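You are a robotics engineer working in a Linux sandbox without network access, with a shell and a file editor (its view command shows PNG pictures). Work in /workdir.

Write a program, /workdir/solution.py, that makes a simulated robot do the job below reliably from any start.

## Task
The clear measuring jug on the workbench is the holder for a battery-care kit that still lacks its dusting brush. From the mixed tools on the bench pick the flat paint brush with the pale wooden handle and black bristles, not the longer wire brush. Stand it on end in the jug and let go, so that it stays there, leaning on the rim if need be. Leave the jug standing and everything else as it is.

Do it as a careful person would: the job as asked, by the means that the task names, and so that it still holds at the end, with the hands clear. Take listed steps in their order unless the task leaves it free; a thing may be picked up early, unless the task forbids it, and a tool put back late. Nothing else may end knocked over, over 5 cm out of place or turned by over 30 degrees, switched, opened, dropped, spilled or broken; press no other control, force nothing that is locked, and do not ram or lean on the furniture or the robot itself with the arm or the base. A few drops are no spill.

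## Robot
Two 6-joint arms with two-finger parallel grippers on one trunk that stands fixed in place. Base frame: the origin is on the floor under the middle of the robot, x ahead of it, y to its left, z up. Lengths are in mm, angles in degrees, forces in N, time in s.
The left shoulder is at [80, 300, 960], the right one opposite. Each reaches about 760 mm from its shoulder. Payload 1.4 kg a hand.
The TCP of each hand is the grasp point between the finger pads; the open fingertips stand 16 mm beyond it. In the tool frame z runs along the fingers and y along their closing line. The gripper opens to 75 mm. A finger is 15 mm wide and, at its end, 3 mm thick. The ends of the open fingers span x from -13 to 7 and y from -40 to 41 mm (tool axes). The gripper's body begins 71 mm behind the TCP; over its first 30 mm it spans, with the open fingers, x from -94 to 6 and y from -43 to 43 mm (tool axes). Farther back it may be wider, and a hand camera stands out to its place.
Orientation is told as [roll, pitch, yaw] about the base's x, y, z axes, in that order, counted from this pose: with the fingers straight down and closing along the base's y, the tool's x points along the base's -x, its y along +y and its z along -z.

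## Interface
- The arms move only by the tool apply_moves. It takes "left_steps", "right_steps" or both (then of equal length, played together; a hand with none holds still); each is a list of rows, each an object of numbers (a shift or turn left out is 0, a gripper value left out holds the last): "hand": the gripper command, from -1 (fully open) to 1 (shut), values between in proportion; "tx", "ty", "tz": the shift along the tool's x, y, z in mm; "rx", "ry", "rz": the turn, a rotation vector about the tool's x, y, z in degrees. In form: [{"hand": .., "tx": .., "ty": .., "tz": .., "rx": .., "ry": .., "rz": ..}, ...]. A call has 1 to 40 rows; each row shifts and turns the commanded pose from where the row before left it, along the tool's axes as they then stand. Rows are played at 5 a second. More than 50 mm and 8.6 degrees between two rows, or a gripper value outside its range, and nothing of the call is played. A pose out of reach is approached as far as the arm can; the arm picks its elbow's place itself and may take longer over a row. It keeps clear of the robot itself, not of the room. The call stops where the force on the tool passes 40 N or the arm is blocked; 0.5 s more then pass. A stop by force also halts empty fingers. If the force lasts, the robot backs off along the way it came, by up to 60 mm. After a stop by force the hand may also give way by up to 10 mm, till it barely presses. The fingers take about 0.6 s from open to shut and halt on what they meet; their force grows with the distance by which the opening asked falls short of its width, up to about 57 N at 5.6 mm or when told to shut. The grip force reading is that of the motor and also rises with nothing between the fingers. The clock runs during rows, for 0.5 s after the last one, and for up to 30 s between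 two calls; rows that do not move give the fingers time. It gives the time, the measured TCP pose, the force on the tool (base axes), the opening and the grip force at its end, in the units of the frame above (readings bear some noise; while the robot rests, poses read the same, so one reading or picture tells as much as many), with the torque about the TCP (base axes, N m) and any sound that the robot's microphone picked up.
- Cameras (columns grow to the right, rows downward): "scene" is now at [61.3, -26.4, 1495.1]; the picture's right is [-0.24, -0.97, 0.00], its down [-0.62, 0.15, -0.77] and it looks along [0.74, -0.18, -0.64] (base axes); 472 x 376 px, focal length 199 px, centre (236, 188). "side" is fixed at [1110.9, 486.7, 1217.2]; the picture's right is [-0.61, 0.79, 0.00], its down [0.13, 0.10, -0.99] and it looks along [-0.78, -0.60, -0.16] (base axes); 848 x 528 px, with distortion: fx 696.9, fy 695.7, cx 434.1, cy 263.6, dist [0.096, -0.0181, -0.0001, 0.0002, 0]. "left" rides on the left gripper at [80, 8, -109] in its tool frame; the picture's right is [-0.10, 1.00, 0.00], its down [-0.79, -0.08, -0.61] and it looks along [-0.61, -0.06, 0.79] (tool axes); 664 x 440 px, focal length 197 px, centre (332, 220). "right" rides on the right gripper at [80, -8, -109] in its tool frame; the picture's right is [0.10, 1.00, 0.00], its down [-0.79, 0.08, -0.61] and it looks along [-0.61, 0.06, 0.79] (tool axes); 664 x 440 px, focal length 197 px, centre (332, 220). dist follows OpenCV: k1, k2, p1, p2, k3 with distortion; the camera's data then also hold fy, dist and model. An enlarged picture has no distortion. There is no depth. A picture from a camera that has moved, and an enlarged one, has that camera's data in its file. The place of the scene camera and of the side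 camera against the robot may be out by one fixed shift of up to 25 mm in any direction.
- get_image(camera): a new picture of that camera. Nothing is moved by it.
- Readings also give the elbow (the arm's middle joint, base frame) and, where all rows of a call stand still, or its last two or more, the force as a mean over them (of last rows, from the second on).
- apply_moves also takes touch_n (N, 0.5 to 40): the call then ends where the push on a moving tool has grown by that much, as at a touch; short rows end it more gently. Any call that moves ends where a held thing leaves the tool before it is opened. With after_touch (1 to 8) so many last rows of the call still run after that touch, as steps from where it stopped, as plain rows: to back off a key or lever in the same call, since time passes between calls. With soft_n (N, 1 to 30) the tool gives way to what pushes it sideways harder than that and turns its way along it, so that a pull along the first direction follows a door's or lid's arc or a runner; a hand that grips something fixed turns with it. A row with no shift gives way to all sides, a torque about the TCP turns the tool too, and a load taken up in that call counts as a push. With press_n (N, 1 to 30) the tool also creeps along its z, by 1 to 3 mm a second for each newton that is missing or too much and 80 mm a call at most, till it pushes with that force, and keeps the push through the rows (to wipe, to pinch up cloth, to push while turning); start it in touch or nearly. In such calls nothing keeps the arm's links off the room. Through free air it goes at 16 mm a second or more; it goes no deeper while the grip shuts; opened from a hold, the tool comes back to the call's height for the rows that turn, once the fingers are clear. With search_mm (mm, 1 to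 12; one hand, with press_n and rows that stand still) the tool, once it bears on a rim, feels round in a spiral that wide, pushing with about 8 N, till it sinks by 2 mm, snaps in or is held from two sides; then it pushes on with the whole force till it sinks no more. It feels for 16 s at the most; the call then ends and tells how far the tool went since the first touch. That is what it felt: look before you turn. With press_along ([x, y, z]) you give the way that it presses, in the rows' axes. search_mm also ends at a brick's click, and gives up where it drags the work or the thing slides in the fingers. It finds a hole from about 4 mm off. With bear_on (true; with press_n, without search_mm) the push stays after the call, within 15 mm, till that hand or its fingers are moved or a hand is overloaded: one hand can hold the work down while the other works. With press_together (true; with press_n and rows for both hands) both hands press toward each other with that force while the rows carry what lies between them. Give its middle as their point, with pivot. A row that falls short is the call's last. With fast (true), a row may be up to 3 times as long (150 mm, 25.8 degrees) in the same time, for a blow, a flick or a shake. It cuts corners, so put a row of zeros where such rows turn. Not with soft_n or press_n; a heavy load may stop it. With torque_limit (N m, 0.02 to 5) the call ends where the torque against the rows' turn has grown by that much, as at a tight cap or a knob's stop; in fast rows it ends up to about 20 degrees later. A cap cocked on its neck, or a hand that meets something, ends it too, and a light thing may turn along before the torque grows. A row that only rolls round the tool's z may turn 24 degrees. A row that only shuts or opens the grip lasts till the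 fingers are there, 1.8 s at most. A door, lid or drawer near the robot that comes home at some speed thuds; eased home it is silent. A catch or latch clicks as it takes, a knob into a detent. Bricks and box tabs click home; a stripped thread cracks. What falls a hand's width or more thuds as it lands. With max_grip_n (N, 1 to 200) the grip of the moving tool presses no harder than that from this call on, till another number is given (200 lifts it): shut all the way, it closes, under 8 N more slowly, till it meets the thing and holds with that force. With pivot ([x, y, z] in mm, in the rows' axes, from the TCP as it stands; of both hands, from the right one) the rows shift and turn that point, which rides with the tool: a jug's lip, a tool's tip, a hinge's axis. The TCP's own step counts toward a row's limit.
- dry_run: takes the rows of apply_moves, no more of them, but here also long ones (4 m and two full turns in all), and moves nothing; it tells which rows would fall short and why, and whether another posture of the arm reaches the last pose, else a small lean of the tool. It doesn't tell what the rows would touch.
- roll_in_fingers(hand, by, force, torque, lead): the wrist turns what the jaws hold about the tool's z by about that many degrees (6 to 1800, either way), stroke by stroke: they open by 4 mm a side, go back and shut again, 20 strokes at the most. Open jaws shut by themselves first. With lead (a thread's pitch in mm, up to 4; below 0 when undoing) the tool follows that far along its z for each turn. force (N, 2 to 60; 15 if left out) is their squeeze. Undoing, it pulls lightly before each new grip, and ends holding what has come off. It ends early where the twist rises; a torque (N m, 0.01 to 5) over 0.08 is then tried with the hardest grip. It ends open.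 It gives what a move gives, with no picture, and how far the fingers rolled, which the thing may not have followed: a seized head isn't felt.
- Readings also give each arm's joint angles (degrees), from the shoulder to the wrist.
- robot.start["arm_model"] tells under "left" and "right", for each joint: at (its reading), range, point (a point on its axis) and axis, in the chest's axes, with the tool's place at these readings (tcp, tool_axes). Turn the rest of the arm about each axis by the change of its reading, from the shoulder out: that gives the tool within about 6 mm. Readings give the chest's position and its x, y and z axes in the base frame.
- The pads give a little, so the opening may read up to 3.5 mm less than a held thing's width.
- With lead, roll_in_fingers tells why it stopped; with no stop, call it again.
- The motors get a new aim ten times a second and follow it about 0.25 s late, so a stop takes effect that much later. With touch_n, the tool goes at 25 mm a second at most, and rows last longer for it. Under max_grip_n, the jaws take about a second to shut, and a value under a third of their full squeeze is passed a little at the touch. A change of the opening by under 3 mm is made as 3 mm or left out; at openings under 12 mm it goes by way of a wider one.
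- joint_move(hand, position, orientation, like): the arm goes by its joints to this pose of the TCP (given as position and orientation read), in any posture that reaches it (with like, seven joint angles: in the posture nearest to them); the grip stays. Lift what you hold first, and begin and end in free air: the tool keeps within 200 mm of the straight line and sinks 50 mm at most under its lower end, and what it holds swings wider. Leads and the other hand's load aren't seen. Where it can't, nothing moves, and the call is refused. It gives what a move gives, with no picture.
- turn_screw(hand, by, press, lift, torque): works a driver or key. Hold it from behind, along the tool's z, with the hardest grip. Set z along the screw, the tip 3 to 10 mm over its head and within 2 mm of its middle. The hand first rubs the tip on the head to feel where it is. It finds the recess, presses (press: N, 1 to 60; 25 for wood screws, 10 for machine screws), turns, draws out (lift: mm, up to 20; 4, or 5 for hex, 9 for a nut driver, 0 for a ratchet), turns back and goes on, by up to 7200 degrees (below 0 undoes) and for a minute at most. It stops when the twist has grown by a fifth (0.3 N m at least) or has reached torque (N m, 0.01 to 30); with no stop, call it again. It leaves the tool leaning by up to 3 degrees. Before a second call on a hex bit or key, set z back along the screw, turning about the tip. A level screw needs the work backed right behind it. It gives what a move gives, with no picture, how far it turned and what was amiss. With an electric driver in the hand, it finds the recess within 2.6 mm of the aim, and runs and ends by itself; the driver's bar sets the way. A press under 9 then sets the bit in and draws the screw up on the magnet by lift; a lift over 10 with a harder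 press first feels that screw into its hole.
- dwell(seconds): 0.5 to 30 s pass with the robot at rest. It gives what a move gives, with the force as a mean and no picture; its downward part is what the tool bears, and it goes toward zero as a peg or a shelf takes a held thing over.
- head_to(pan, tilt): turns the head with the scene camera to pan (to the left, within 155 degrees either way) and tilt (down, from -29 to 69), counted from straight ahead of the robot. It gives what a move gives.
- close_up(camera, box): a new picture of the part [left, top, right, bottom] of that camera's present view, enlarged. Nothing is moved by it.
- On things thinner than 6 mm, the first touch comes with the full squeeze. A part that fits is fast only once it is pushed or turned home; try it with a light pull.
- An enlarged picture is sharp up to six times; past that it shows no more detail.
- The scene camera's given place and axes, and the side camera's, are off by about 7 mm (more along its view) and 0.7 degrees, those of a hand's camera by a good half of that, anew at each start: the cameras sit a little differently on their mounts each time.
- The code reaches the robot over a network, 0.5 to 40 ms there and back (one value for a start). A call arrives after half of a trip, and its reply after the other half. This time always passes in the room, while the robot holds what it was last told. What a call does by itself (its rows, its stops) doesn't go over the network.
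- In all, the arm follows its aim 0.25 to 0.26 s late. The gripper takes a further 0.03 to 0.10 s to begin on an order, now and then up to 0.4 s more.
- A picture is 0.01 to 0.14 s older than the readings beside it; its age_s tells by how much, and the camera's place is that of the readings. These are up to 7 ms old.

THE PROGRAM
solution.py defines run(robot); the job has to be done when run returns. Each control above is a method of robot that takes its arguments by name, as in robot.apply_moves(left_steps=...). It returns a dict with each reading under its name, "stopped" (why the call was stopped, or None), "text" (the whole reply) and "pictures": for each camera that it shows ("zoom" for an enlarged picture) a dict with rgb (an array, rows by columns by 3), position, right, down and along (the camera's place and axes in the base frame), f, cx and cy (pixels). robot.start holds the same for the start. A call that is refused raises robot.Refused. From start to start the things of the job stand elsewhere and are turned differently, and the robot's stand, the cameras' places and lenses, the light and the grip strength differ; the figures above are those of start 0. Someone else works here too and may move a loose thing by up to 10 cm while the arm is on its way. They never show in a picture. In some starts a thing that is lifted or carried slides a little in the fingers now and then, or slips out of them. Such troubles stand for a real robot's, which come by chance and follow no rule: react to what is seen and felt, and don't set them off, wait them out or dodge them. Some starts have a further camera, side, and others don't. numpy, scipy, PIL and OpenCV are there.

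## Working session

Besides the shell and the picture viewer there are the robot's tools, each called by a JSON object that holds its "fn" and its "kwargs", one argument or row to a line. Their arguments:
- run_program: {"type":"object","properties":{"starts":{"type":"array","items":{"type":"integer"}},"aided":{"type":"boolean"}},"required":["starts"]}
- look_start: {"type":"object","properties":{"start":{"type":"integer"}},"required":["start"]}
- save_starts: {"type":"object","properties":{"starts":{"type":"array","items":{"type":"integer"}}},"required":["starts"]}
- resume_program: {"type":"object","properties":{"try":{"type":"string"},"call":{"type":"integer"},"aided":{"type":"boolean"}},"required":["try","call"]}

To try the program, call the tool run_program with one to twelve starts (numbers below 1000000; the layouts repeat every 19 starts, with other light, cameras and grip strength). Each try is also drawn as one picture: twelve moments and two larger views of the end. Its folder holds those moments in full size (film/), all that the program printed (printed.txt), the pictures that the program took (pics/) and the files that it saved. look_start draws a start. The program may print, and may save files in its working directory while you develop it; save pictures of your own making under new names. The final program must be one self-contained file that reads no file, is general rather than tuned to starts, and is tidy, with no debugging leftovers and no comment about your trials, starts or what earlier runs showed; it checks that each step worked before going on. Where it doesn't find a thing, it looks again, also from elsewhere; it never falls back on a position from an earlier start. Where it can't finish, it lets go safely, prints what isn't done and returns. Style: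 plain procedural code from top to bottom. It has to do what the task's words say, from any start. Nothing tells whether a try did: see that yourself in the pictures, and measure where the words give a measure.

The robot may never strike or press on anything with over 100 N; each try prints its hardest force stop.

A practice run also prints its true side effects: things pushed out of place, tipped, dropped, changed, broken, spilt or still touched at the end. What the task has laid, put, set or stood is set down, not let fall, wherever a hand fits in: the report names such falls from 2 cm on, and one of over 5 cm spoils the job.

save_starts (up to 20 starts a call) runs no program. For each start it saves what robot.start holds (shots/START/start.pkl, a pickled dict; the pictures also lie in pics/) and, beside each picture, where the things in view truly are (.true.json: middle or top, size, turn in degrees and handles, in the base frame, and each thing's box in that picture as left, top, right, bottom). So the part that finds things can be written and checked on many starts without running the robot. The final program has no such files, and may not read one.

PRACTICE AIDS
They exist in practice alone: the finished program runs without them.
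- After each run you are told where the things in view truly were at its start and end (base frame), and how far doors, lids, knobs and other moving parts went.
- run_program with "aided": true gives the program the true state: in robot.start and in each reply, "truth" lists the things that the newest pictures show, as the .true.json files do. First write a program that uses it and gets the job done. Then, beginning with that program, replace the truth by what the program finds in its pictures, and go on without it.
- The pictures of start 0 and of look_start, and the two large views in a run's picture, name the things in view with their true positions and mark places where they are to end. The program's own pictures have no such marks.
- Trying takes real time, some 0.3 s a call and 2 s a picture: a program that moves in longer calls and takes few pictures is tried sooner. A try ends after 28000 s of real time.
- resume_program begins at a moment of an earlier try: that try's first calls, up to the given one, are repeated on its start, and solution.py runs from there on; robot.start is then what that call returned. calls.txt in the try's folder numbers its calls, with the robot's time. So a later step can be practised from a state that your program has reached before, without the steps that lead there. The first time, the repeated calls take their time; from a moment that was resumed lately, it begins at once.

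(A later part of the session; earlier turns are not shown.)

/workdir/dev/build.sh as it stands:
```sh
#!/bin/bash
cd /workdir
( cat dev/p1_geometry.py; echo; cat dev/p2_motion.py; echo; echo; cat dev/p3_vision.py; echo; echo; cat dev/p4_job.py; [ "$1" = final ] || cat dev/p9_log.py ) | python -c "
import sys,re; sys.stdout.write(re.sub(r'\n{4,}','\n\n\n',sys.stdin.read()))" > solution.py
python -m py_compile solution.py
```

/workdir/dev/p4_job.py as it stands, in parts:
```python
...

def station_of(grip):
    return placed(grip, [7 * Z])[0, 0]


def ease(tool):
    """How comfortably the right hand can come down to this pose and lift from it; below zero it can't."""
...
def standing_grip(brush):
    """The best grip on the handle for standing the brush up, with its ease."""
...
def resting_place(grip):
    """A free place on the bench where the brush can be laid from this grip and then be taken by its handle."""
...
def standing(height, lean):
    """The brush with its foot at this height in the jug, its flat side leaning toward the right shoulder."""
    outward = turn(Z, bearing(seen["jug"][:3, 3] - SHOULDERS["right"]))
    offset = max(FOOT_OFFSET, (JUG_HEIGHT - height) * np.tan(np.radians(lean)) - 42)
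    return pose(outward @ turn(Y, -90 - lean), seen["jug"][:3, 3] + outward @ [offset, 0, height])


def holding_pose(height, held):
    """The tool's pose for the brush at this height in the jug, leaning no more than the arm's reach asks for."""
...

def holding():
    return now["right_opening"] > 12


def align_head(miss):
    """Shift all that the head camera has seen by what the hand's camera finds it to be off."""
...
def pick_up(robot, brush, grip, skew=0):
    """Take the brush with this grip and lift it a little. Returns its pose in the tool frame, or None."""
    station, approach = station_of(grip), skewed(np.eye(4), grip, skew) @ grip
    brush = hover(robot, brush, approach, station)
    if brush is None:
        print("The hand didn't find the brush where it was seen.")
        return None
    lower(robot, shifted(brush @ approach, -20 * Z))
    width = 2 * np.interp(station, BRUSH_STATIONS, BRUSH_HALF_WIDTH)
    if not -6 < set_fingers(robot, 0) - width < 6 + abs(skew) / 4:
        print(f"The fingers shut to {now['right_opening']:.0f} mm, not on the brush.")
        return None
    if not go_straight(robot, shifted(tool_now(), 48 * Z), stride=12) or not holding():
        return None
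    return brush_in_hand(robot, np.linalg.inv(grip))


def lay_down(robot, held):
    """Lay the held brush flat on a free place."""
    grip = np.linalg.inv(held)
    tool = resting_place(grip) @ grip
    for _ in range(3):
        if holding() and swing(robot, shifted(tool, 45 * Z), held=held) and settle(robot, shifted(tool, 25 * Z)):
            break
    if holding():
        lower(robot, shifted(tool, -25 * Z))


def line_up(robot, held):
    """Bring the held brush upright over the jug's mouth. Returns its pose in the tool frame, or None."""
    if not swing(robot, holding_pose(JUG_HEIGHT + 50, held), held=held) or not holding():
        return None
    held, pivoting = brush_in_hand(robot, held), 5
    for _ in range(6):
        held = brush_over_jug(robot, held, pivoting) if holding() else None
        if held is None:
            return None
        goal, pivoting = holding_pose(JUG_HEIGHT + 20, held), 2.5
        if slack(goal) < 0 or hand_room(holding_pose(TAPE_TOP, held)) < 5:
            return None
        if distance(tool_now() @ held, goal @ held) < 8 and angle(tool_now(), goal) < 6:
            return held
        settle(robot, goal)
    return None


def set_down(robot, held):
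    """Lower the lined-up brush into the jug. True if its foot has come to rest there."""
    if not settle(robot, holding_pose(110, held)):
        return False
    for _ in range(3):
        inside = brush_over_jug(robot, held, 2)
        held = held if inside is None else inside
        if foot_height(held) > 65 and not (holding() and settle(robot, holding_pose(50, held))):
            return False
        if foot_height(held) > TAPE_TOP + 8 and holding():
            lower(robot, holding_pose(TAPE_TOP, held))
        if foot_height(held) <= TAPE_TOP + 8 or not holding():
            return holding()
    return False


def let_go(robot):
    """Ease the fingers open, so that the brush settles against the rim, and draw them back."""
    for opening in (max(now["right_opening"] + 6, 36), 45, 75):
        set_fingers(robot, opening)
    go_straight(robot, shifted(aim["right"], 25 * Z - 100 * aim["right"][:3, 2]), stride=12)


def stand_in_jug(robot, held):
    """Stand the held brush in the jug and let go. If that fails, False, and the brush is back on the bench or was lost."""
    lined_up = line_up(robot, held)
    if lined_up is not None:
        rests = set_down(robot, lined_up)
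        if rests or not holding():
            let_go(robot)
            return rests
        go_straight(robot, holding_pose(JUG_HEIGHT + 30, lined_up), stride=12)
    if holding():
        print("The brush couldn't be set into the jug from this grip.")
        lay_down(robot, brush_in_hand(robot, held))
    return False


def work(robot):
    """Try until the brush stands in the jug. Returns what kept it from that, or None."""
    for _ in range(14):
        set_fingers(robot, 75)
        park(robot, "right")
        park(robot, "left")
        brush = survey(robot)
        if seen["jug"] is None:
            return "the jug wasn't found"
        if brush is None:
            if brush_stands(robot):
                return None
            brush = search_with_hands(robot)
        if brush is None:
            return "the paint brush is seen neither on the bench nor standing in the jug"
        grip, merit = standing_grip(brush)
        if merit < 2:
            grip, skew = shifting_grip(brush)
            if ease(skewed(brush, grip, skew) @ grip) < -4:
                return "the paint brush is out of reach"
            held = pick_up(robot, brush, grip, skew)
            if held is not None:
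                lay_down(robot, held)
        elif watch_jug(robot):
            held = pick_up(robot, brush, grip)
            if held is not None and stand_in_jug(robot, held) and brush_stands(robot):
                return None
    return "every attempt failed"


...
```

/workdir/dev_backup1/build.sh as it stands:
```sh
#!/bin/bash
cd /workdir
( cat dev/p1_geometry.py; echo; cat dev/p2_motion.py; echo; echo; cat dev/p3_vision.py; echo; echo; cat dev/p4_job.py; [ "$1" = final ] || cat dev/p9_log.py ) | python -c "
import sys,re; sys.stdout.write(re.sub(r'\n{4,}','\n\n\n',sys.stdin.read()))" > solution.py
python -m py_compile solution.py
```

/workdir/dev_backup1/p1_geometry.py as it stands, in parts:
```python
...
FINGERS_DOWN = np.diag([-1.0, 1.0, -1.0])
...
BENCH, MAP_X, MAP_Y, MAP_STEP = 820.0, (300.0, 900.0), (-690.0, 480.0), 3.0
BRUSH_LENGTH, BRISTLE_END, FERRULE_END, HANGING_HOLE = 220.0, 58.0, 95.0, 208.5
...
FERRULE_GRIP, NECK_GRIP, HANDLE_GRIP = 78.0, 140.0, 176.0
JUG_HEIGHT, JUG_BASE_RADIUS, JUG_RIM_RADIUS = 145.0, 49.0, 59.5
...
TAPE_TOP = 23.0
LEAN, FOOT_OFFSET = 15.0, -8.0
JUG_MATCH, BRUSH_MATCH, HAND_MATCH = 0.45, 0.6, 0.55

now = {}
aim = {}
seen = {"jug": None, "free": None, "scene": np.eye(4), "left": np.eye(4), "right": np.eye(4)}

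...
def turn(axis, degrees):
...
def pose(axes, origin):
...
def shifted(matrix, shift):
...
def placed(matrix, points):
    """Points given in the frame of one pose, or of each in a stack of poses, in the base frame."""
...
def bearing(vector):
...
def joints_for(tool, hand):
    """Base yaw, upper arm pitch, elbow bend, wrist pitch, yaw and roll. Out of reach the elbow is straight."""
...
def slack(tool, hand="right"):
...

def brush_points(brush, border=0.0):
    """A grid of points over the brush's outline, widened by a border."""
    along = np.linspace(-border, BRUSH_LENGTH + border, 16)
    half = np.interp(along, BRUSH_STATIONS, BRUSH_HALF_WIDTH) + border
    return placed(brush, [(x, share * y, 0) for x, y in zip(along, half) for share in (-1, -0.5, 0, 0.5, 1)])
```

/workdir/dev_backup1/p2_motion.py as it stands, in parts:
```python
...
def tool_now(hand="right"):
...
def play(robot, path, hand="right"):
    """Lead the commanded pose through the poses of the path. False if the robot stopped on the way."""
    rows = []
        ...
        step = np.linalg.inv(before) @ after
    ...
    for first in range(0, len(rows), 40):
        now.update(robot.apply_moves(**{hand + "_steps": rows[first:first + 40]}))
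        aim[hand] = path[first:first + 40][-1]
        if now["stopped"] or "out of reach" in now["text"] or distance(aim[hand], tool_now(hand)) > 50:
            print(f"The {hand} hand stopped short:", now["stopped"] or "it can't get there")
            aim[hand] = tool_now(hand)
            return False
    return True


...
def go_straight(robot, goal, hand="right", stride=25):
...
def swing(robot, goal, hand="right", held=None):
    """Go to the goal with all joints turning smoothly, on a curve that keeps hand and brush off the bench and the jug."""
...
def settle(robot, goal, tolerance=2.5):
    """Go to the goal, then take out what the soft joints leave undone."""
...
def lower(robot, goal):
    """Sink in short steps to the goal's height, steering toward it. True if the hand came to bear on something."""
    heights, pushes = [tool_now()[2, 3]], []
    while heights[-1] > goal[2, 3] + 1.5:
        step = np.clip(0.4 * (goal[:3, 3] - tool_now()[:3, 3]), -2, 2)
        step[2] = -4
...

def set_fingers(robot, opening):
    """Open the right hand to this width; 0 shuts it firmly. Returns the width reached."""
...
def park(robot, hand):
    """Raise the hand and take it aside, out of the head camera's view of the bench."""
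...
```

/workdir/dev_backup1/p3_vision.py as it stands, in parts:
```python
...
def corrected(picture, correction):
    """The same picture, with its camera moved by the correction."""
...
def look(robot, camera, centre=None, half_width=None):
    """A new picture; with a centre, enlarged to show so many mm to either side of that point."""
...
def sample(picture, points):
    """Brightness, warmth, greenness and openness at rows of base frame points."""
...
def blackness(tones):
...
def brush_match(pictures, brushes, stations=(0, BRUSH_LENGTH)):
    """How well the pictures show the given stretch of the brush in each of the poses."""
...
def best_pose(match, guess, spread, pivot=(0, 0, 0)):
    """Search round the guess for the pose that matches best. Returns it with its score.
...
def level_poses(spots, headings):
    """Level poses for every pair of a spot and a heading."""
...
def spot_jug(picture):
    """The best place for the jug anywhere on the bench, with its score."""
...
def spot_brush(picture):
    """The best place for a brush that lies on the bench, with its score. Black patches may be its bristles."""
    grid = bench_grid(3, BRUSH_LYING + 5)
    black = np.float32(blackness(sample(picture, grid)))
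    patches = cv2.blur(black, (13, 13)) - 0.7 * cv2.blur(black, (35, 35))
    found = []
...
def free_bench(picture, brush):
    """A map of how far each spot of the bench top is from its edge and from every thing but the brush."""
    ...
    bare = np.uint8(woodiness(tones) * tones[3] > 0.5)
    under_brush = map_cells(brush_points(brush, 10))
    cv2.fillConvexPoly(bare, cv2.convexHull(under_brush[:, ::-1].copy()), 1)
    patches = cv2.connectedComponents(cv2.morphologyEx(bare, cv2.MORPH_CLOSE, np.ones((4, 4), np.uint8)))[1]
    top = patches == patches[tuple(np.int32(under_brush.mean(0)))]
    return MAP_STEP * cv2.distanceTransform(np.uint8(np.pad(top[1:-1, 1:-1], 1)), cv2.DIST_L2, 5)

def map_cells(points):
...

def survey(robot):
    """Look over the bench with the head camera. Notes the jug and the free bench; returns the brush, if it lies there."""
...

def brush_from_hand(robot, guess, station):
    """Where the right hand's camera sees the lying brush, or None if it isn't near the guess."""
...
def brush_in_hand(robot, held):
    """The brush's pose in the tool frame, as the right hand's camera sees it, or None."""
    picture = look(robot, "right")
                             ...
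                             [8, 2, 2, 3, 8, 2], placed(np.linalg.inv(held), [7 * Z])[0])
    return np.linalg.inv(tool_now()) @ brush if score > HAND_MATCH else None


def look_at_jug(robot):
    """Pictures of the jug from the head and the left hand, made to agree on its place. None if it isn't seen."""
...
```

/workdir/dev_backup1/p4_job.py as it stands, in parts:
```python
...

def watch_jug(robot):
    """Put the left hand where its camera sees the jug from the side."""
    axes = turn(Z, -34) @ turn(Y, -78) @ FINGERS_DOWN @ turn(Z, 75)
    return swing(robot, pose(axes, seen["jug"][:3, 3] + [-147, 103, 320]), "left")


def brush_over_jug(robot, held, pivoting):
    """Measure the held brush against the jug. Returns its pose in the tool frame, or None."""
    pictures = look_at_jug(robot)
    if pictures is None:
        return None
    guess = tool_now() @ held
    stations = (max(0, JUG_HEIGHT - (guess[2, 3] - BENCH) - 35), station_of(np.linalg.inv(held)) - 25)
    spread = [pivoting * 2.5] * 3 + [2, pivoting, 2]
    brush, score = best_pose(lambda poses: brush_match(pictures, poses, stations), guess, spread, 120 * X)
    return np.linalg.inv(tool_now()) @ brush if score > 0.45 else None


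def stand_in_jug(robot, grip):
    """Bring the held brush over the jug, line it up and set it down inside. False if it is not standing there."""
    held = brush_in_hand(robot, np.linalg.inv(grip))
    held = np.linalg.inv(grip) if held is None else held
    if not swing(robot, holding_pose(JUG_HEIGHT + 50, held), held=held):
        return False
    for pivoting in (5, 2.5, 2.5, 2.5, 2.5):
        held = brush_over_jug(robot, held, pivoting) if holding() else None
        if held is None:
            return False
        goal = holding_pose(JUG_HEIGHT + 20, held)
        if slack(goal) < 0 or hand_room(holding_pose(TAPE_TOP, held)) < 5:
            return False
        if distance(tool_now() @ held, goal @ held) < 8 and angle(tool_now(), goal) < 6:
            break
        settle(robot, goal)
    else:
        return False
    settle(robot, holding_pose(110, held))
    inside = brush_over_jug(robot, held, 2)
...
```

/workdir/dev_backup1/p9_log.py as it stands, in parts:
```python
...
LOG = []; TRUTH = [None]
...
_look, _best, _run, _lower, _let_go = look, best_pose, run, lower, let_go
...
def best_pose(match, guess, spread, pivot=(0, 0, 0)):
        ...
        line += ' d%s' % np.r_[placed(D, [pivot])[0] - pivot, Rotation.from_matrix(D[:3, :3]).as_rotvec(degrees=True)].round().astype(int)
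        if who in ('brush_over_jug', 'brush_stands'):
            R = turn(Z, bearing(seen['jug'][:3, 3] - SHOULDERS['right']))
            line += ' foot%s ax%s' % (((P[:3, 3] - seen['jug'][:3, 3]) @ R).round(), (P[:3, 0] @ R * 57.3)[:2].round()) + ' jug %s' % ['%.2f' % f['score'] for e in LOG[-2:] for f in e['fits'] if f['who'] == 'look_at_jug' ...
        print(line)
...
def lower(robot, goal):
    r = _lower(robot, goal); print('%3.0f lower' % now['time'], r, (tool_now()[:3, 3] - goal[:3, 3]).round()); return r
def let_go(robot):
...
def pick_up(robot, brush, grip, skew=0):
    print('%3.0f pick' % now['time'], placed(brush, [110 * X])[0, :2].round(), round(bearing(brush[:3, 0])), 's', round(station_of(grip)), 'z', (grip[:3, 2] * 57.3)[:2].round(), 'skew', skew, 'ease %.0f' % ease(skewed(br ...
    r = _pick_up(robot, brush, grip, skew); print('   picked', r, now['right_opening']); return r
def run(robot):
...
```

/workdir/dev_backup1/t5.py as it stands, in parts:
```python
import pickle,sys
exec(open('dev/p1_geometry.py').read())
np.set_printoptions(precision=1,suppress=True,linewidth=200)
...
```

```bash
cd /workdir; python - <<'E'
def sub(p,a,b,n=1):
    s=open(p).read(); assert s.count(a)>=1,(p,a); open(p,'w').write(s.replace(a,b) if n==0 else s.replace(a,b,n))
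p='dev/p4_job.py'
sub(p,'''def holding():
    return now["right_opening"] > 12


''','''def holding(robot):
    now.update(robot.dwell(seconds=0.5))
    return now["right_opening"] > EMPTY_GRIP


def foot_height(held):
    return (tool_now() @ held)[2, 3] - BENCH


''')
sub(p,'holding()','holding(robot)',0)
sub(p,'''    if not go_straight(robot, shifted(tool_now(), 48 * Z), stride=12) or not holding(robot):
        return None
    return brush_in_hand(robot, np.linalg.inv(grip))
''','''    go_straight(robot, shifted(tool_now(), 48 * Z), stride=12)
    return brush_in_hand(robot, np.linalg.inv(grip)) if holding(robot) else None
''')
s=open(p).read()
a=s.index('def lay_down'); b=s.index('def line_up')
s=s[:a]+'''def lay_down(robot, held):
    """Lay the held brush flat on a free place."""
    grip = np.linalg.inv(held)
    tool = resting_place(grip) @ grip
    for _ in range(3):
        if swing(robot, shifted(tool, 45 * Z), held=held) and settle(robot, shifted(tool, 25 * Z)) or not holding(robot):
            break
    lower(robot, shifted(tool, -25 * Z))


'''+s[b:]
a=s.index('def set_down'); b=s.index('def work')
s=s[:a]+'''def set_down(robot, held):
    """Lower the lined-up brush into the jug. True if its foot has come to rest there."""
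    if not settle(robot, holding_pose(110, held)):
        return False
    for _ in range(3):
        inside = brush_over_jug(robot, held, 2)
        held = held if inside is None else inside
        if not holding(robot) or foot_height(held) > 65 and not settle(robot, holding_pose(50, held)):
            return False
        lower(robot, holding_pose(TAPE_TOP, held))
        if foot_height(held) < TAPE_TOP + 8:
            return holding(robot)
    return False


def let_go(robot):
    """Ease the fingers open, so that the brush settles against the rim, and draw them back."""
    for opening in (36, 45, 75):
        set_fingers(robot, opening)
    go_straight(robot, shifted(aim["right"], 25 * Z - 100 * aim["right"][:3, 2]), stride=12)


def stand_in_jug(robot, held):
    """Stand the held brush in the jug and let go. False if it slipped out or had to be laid down again."""
    lined_up = line_up(robot, held)
    rests = lined_up is not None and set_down(robot, lined_up)
    if rests or not holding(robot):
        let_go(robot)
        return rests
    print("The brush can't be set into the jug as it is held.")
    if lined_up is not None:
        go_straight(robot, holding_pose(JUG_HEIGHT + 30, lined_up), stride=12)
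    lay_down(robot, brush_in_hand(robot, held))
    return False


'''+s[b:]
s=s.replace('''        elif watch_jug(robot):
            held = pick_up(robot, brush, grip)
''','''        else:
            watch_jug(robot)
            held = pick_up(robot, brush, grip)
''')
s=s.replace('''        grip, merit = standing_grip(brush)
''','''        seen["free"] = free_bench(seen["overview"], brush)
        grip, merit = standing_grip(brush)
''')
open(p,'w').write(s)

p='dev/p3_vision.py'; s=open(p).read()
s=s.replace('''    under_brush = map_cells(brush_points(brush, 10))
    cv2.fillConvexPoly(bare, cv2.convexHull(under_brush[:, ::-1].copy()), 1)
    patches = cv2.connectedComponents(cv2.morphologyEx(bare, cv2.MORPH_CLOSE, np.ones((4, 4), np.uint8)))[1]
    top = patches == patches[tuple(np.int32(under_brush.mean(0)))]
''','''    cv2.fillConvexPoly(bare, cv2.convexHull(map_cells(brush_points(brush, 10))[:, ::-1].copy()), 1)
    patches = cv2.connectedComponents(cv2.morphologyEx(bare, cv2.MORPH_CLOSE, np.ones((4, 4), np.uint8)))[1]
    top = patches == np.bincount(patches[patches > 0]).argmax()
''')
s=s.replace('''    black = np.float32(blackness(sample(picture, grid)))
''','''    tones = sample(picture, grid)
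    black = np.float32(blackness(tones) * tones[3])
''')
a=s.index('def survey'); b=s.index('def brush_from_hand')
s=s[:a]+'''def lying_brush(robot, camera, wide):
    """Find the likeliest brush in a wide picture and check it in an enlarged one. None if it isn't the brush."""
    brush, score = spot_brush(look(robot, camera, placed(spot_brush(wide)[0], [110 * X])[0], 170))
    return brush if score > BRUSH_MATCH else None


def survey(robot):
    """Turn the head over the bench. Notes the jug and an overview; returns the brush, if it lies there."""
    for index, centre in enumerate(((570, -100), (600, -380), (600, 220), (730, -100))):
        centre = np.array([*centre, BENCH])
        now.update(robot.head_to(pan=bearing(centre) / 2, tilt=50))
        wide = look(robot, "scene", centre, 430)
        jug, score = spot_jug(look(robot, "scene", placed(spot_jug(wide)[0], [[10, 0, 70]])[0], 170))
        if score > JUG_MATCH:
            level = pose(np.eye(3), (BENCH - jug[2, 3]) * Z)
            seen["scene"], seen["jug"], wide = level @ seen["scene"], level @ jug, corrected(wide, level)
        if index == 0:
            seen["overview"] = wide
        brush = lying_brush(robot, "scene", wide)
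        if brush is not None and seen["jug"] is not None:
            return brush
    return None


def search_with_hands(robot):
    """Look for the lying brush from above, with each hand's camera in turn."""
    for hand, side in (("right", -1), ("left", 1)):
        swing(robot, pose(turn(Z, -15 * side) @ turn(Y, -25) @ FINGERS_DOWN, [470, 280 * side, 1080]), hand)
        brush = lying_brush(robot, hand, look(robot, hand))
        park(robot, hand)
        if brush is not None:
            return brush
    return None


'''+s[b:]
s=s.replace('''    """The brush's pose in the tool frame, as the right hand's camera sees it, or None."""''','''    """The brush's pose in the tool frame, as the right hand's camera sees it; unchanged if it isn't made out."""''')
s=s.replace('''    return np.linalg.inv(tool_now()) @ brush if score > HAND_MATCH else None
''','''    return np.linalg.inv(tool_now()) @ brush if score > HAND_MATCH else held
''')
s+='''

def watch_jug(robot):
    """Put the left hand where its camera sees the jug from the side."""
    axes = turn(Z, -34) @ turn(Y, -78) @ FINGERS_DOWN @ turn(Z, 75)
    swing(robot, pose(axes, seen["jug"][:3, 3] + [-147, 103, 320]), "left")


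def brush_over_jug(robot, held, pivoting):
    """Measure the held brush against the jug. Returns its pose in the tool frame, or None."""
    pictures = look_at_jug(robot)
    if pictures is None:
        return None
    guess = tool_now() @ held
    stations = (max(0, JUG_HEIGHT - (guess[2, 3] - BENCH) - 35), station_of(np.linalg.inv(held)) - 25)
    spread = [pivoting * 2.5] * 3 + [2, pivoting, 2]
    brush, score = best_pose(lambda poses: brush_match(pictures, poses, stations), guess, spread, 120 * X)
    return np.linalg.inv(tool_now()) @ brush if score > HELD_MATCH else None


def brush_stands(robot):
    """Whether the jug is upright with the brush's handle standing out of it, leaning any way."""
    park(robot, "right")
    watch_jug(robot)
    pictures = look_at_jug(robot)
    if pictures is None:
        return False

    def match(poses):
        return brush_match(pictures, poses, (NECK_GRIP, BRUSH_LENGTH))

    on_rim = [pose(turn(Y, -90 - lean) @ turn(X, roll), [foot_offset(height, lean, 51), 0, height])
              for height, lean in ((TAPE_TOP, 16), (TAPE_TOP, 23), (TAPE_TOP, 29), (5, 22), (5, 30))
              for roll in range(0, 180, 30)]
    brushes = (level_poses([seen["jug"][:3, 3]], range(0, 360, 4))[:, None] @ on_rim).reshape(-1, 4, 4)
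    return best_pose(match, brushes[np.argmax(match(brushes))], [8, 5, 5, 15, 3, 3], 150 * X)[1] > STANDING_MATCH
'''
open(p,'w').write(s)

p='dev/p1_geometry.py'
sub(p,'''JUG_MATCH, BRUSH_MATCH, HAND_MATCH = 0.45, 0.6, 0.55
''','''EMPTY_GRIP = 12.0
JUG_MATCH, BRUSH_MATCH, HAND_MATCH, HELD_MATCH, STANDING_MATCH = 0.45, 0.6, 0.55, 0.45, 0.65
''')
sub(p,'''seen = {"jug": None, "free": None, "scene"''','''seen = {"jug": None, "overview": None, "free": None, "scene"''')
sub(p,'''def brush_points(brush, border=0.0):''','''def foot_offset(height, lean, radius):
    """How far beyond the jug's middle the foot of a leaning brush lies, if it passes the rim at this radius."""
    return (JUG_HEIGHT - height) * np.tan(np.radians(lean)) - radius


def station_of(grip):
    """Where along the brush the finger pads lie, for a tool pose given in the brush frame."""
    return placed(grip, [7 * Z])[0, 0]


def brush_points(brush, border=0.0):''')
p='dev/p4_job.py'
sub(p,'''def station_of(grip):
    return placed(grip, [7 * Z])[0, 0]


''','')
sub(p,'''max(FOOT_OFFSET, (JUG_HEIGHT - height) * np.tan(np.radians(lean)) - 42)''','''max(FOOT_OFFSET, foot_offset(height, lean, 42))''')
p='dev/p2_motion.py'
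sub(p,'''    while heights[-1] > goal[2, 3] + 1.5:
''','''    while heights[-1] > goal[2, 3] + 1.5 and now["right_opening"] > EMPTY_GRIP:
''')
sub(p,'''        now.update(robot.apply_moves(**{hand + "_steps": rows[first:first + 40]}))
        aim[hand] = path[first:first + 40][-1]
''','''        try:
            now.update(robot.apply_moves(**{hand + "_steps": rows[first:first + 40]}))
        except robot.Refused as refusal:
            print(f"A move of the {hand} hand was refused:", refusal)
            return False
        aim[hand] = path[first:first + 40][-1]
''')
E
grep -n "Refused" -r runs/*/printed.txt | head -3; sed -n '/^def lower/,/^def set_f/p' dev/p2_motion.py
python - <<'E'
import sys; sys.path.insert(0,'/workdir/dev')
import os; os.chdir('/workdir')
__name__='lib'
exec(open('dev/t9.py').read())
for hand,side in (("right",-1),("left",1)):
    P=pose(turn(Z, -15 * side) @ turn(Y, -25) @ FINGERS_DOWN, [470, 280 * side, 1080]); print(joints_for(P,hand),slack(P,hand))
E
```

```text
runs/002_start0/printed.txt:66:    raise Refused(got["refused"])
runs/002_start0/printed.txt:67:Refused: it found no way there; nothing moved
def lower(robot, goal):
    """Sink in short steps to the goal's height, steering toward it. True if the hand came to bear on something."""
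    heights, pushes = [tool_now()[2, 3]], []
    while heights[-1] > goal[2, 3] + 1.5 and now["right_opening"] > EMPTY_GRIP:
        step = np.clip(0.4 * (goal[:3, 3] - tool_now()[:3, 3]), -2, 2)
        step[2] = -4
        if not play(robot, [shifted(aim["right"], step)]):
            return True
        heights.append(tool_now()[2, 3])
        pushes.append(now["right_force"][2])
        under_way = len(heights) > 3 and heights[0] - heights[-3] > 4
        stalled = len(heights) > 3 and heights[-3] - heights[-1] < 2.5
        if stalled and (under_way and pushes[-1] > np.median(pushes[:-2]) + 1.2 or len(heights) > 8 and heights[-6] - heights[-1] < 4):
            return True
    return False


def set_fingers(robot, opening):
[  1.8  67.   40.2  92.3   5.6 -12. ] 9.695646945952888
[-1.8 67.  40.2 92.3 -5.6 12. ] 9.695646945952888
```

```bash
cd /workdir; python - <<'E'
p='dev/p2_motion.py'; s=open(p).read()
a=s.index('def lower'); b=s.index('def set_fingers')
s=s[:a]+'''def lower(robot, goal):
    """Sink in short steps, steering toward the goal, until its height is reached or the hand bears on something."""
    heights, pushes = [tool_now()[2, 3]], []
    while heights[-1] > goal[2, 3] + 1.5 and now["right_opening"] > EMPTY_GRIP:
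        step = np.clip(0.4 * (goal[:3, 3] - tool_now()[:3, 3]), -2, 2)
        step[2] = -4
        if not play(robot, [shifted(aim["right"], step)]):
            break
        heights.append(tool_now()[2, 3])
        pushes.append(now["right_force"][2])
        if len(heights) > 3 and heights[-3] - heights[-1] < 2.5:
            touching = heights[0] - heights[-3] > 4 and pushes[-1] > np.median(pushes[:-2]) + 1.2
            if touching or len(heights) > 8 and heights[-6] - heights[-1] < 4:
                break


'''+s[b:]
open(p,'w').write(s)
p='dev/p9_log.py'; s=open(p).read()
s=s.replace("""r = _lower(robot, goal); print('%3.0f lower' % now['time'], r, (tool_now()[:3, 3] - goal[:3, 3]).round()); return r""","""_lower(robot, goal); print('%3.0f lower' % now['time'], (tool_now()[:3, 3] - goal[:3, 3]).round())""")
s=s.replace("print('   picked', r, now['right_opening'])","print('   picked', r is not None, now['right_opening'])")
s=s.replace("""        if who in ('brush_over_jug', 'brush_stands'):
""","""        if who in ('brush_over_jug', 'brush_stands'):
""").replace(""" + ' jug %s' % ['%.2f' % f['score'] for e in LOG[-2:] for f in e['fits'] if f['who'] == 'look_at_jug']""",""" + ' J' + '/'.join('%.0f' % (100 * f['score']) for e in LOG[-2:] for f in e['fits'] if f['who'] == 'look_at_jug')""")
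s=s.replace("""'fits', ['%.2f' % max(f['score'] for f in e['fits']) for e in LOG[-3:] if e['fits']])""","""'/'.join('%.0f' % (100 * max(f['score'] for f in e['fits'])) for e in LOG[-3:] if e['fits']))""")
open(p,'w').write(s)
E
dev/build.sh; python -m pyflakes solution.py 2>/dev/null | head; grep -n "holding(" solution.py
```

```text
688:def holding(robot):
744:    return brush_in_hand(robot, np.linalg.inv(grip)) if holding(robot) else None
752:        if swing(robot, shifted(tool, 45 * Z), held=held) and settle(robot, shifted(tool, 25 * Z)) or not holding(robot):
759:    if not swing(robot, holding_pose(JUG_HEIGHT + 50, held), held=held) or not holding(robot):
763:        held = brush_over_jug(robot, held, pivoting) if holding(robot) else None
782:        if not holding(robot) or foot_height(held) > 65 and not settle(robot, holding_pose(50, held)):
786:            return holding(robot)
801:    if rests or not holding(robot):
```

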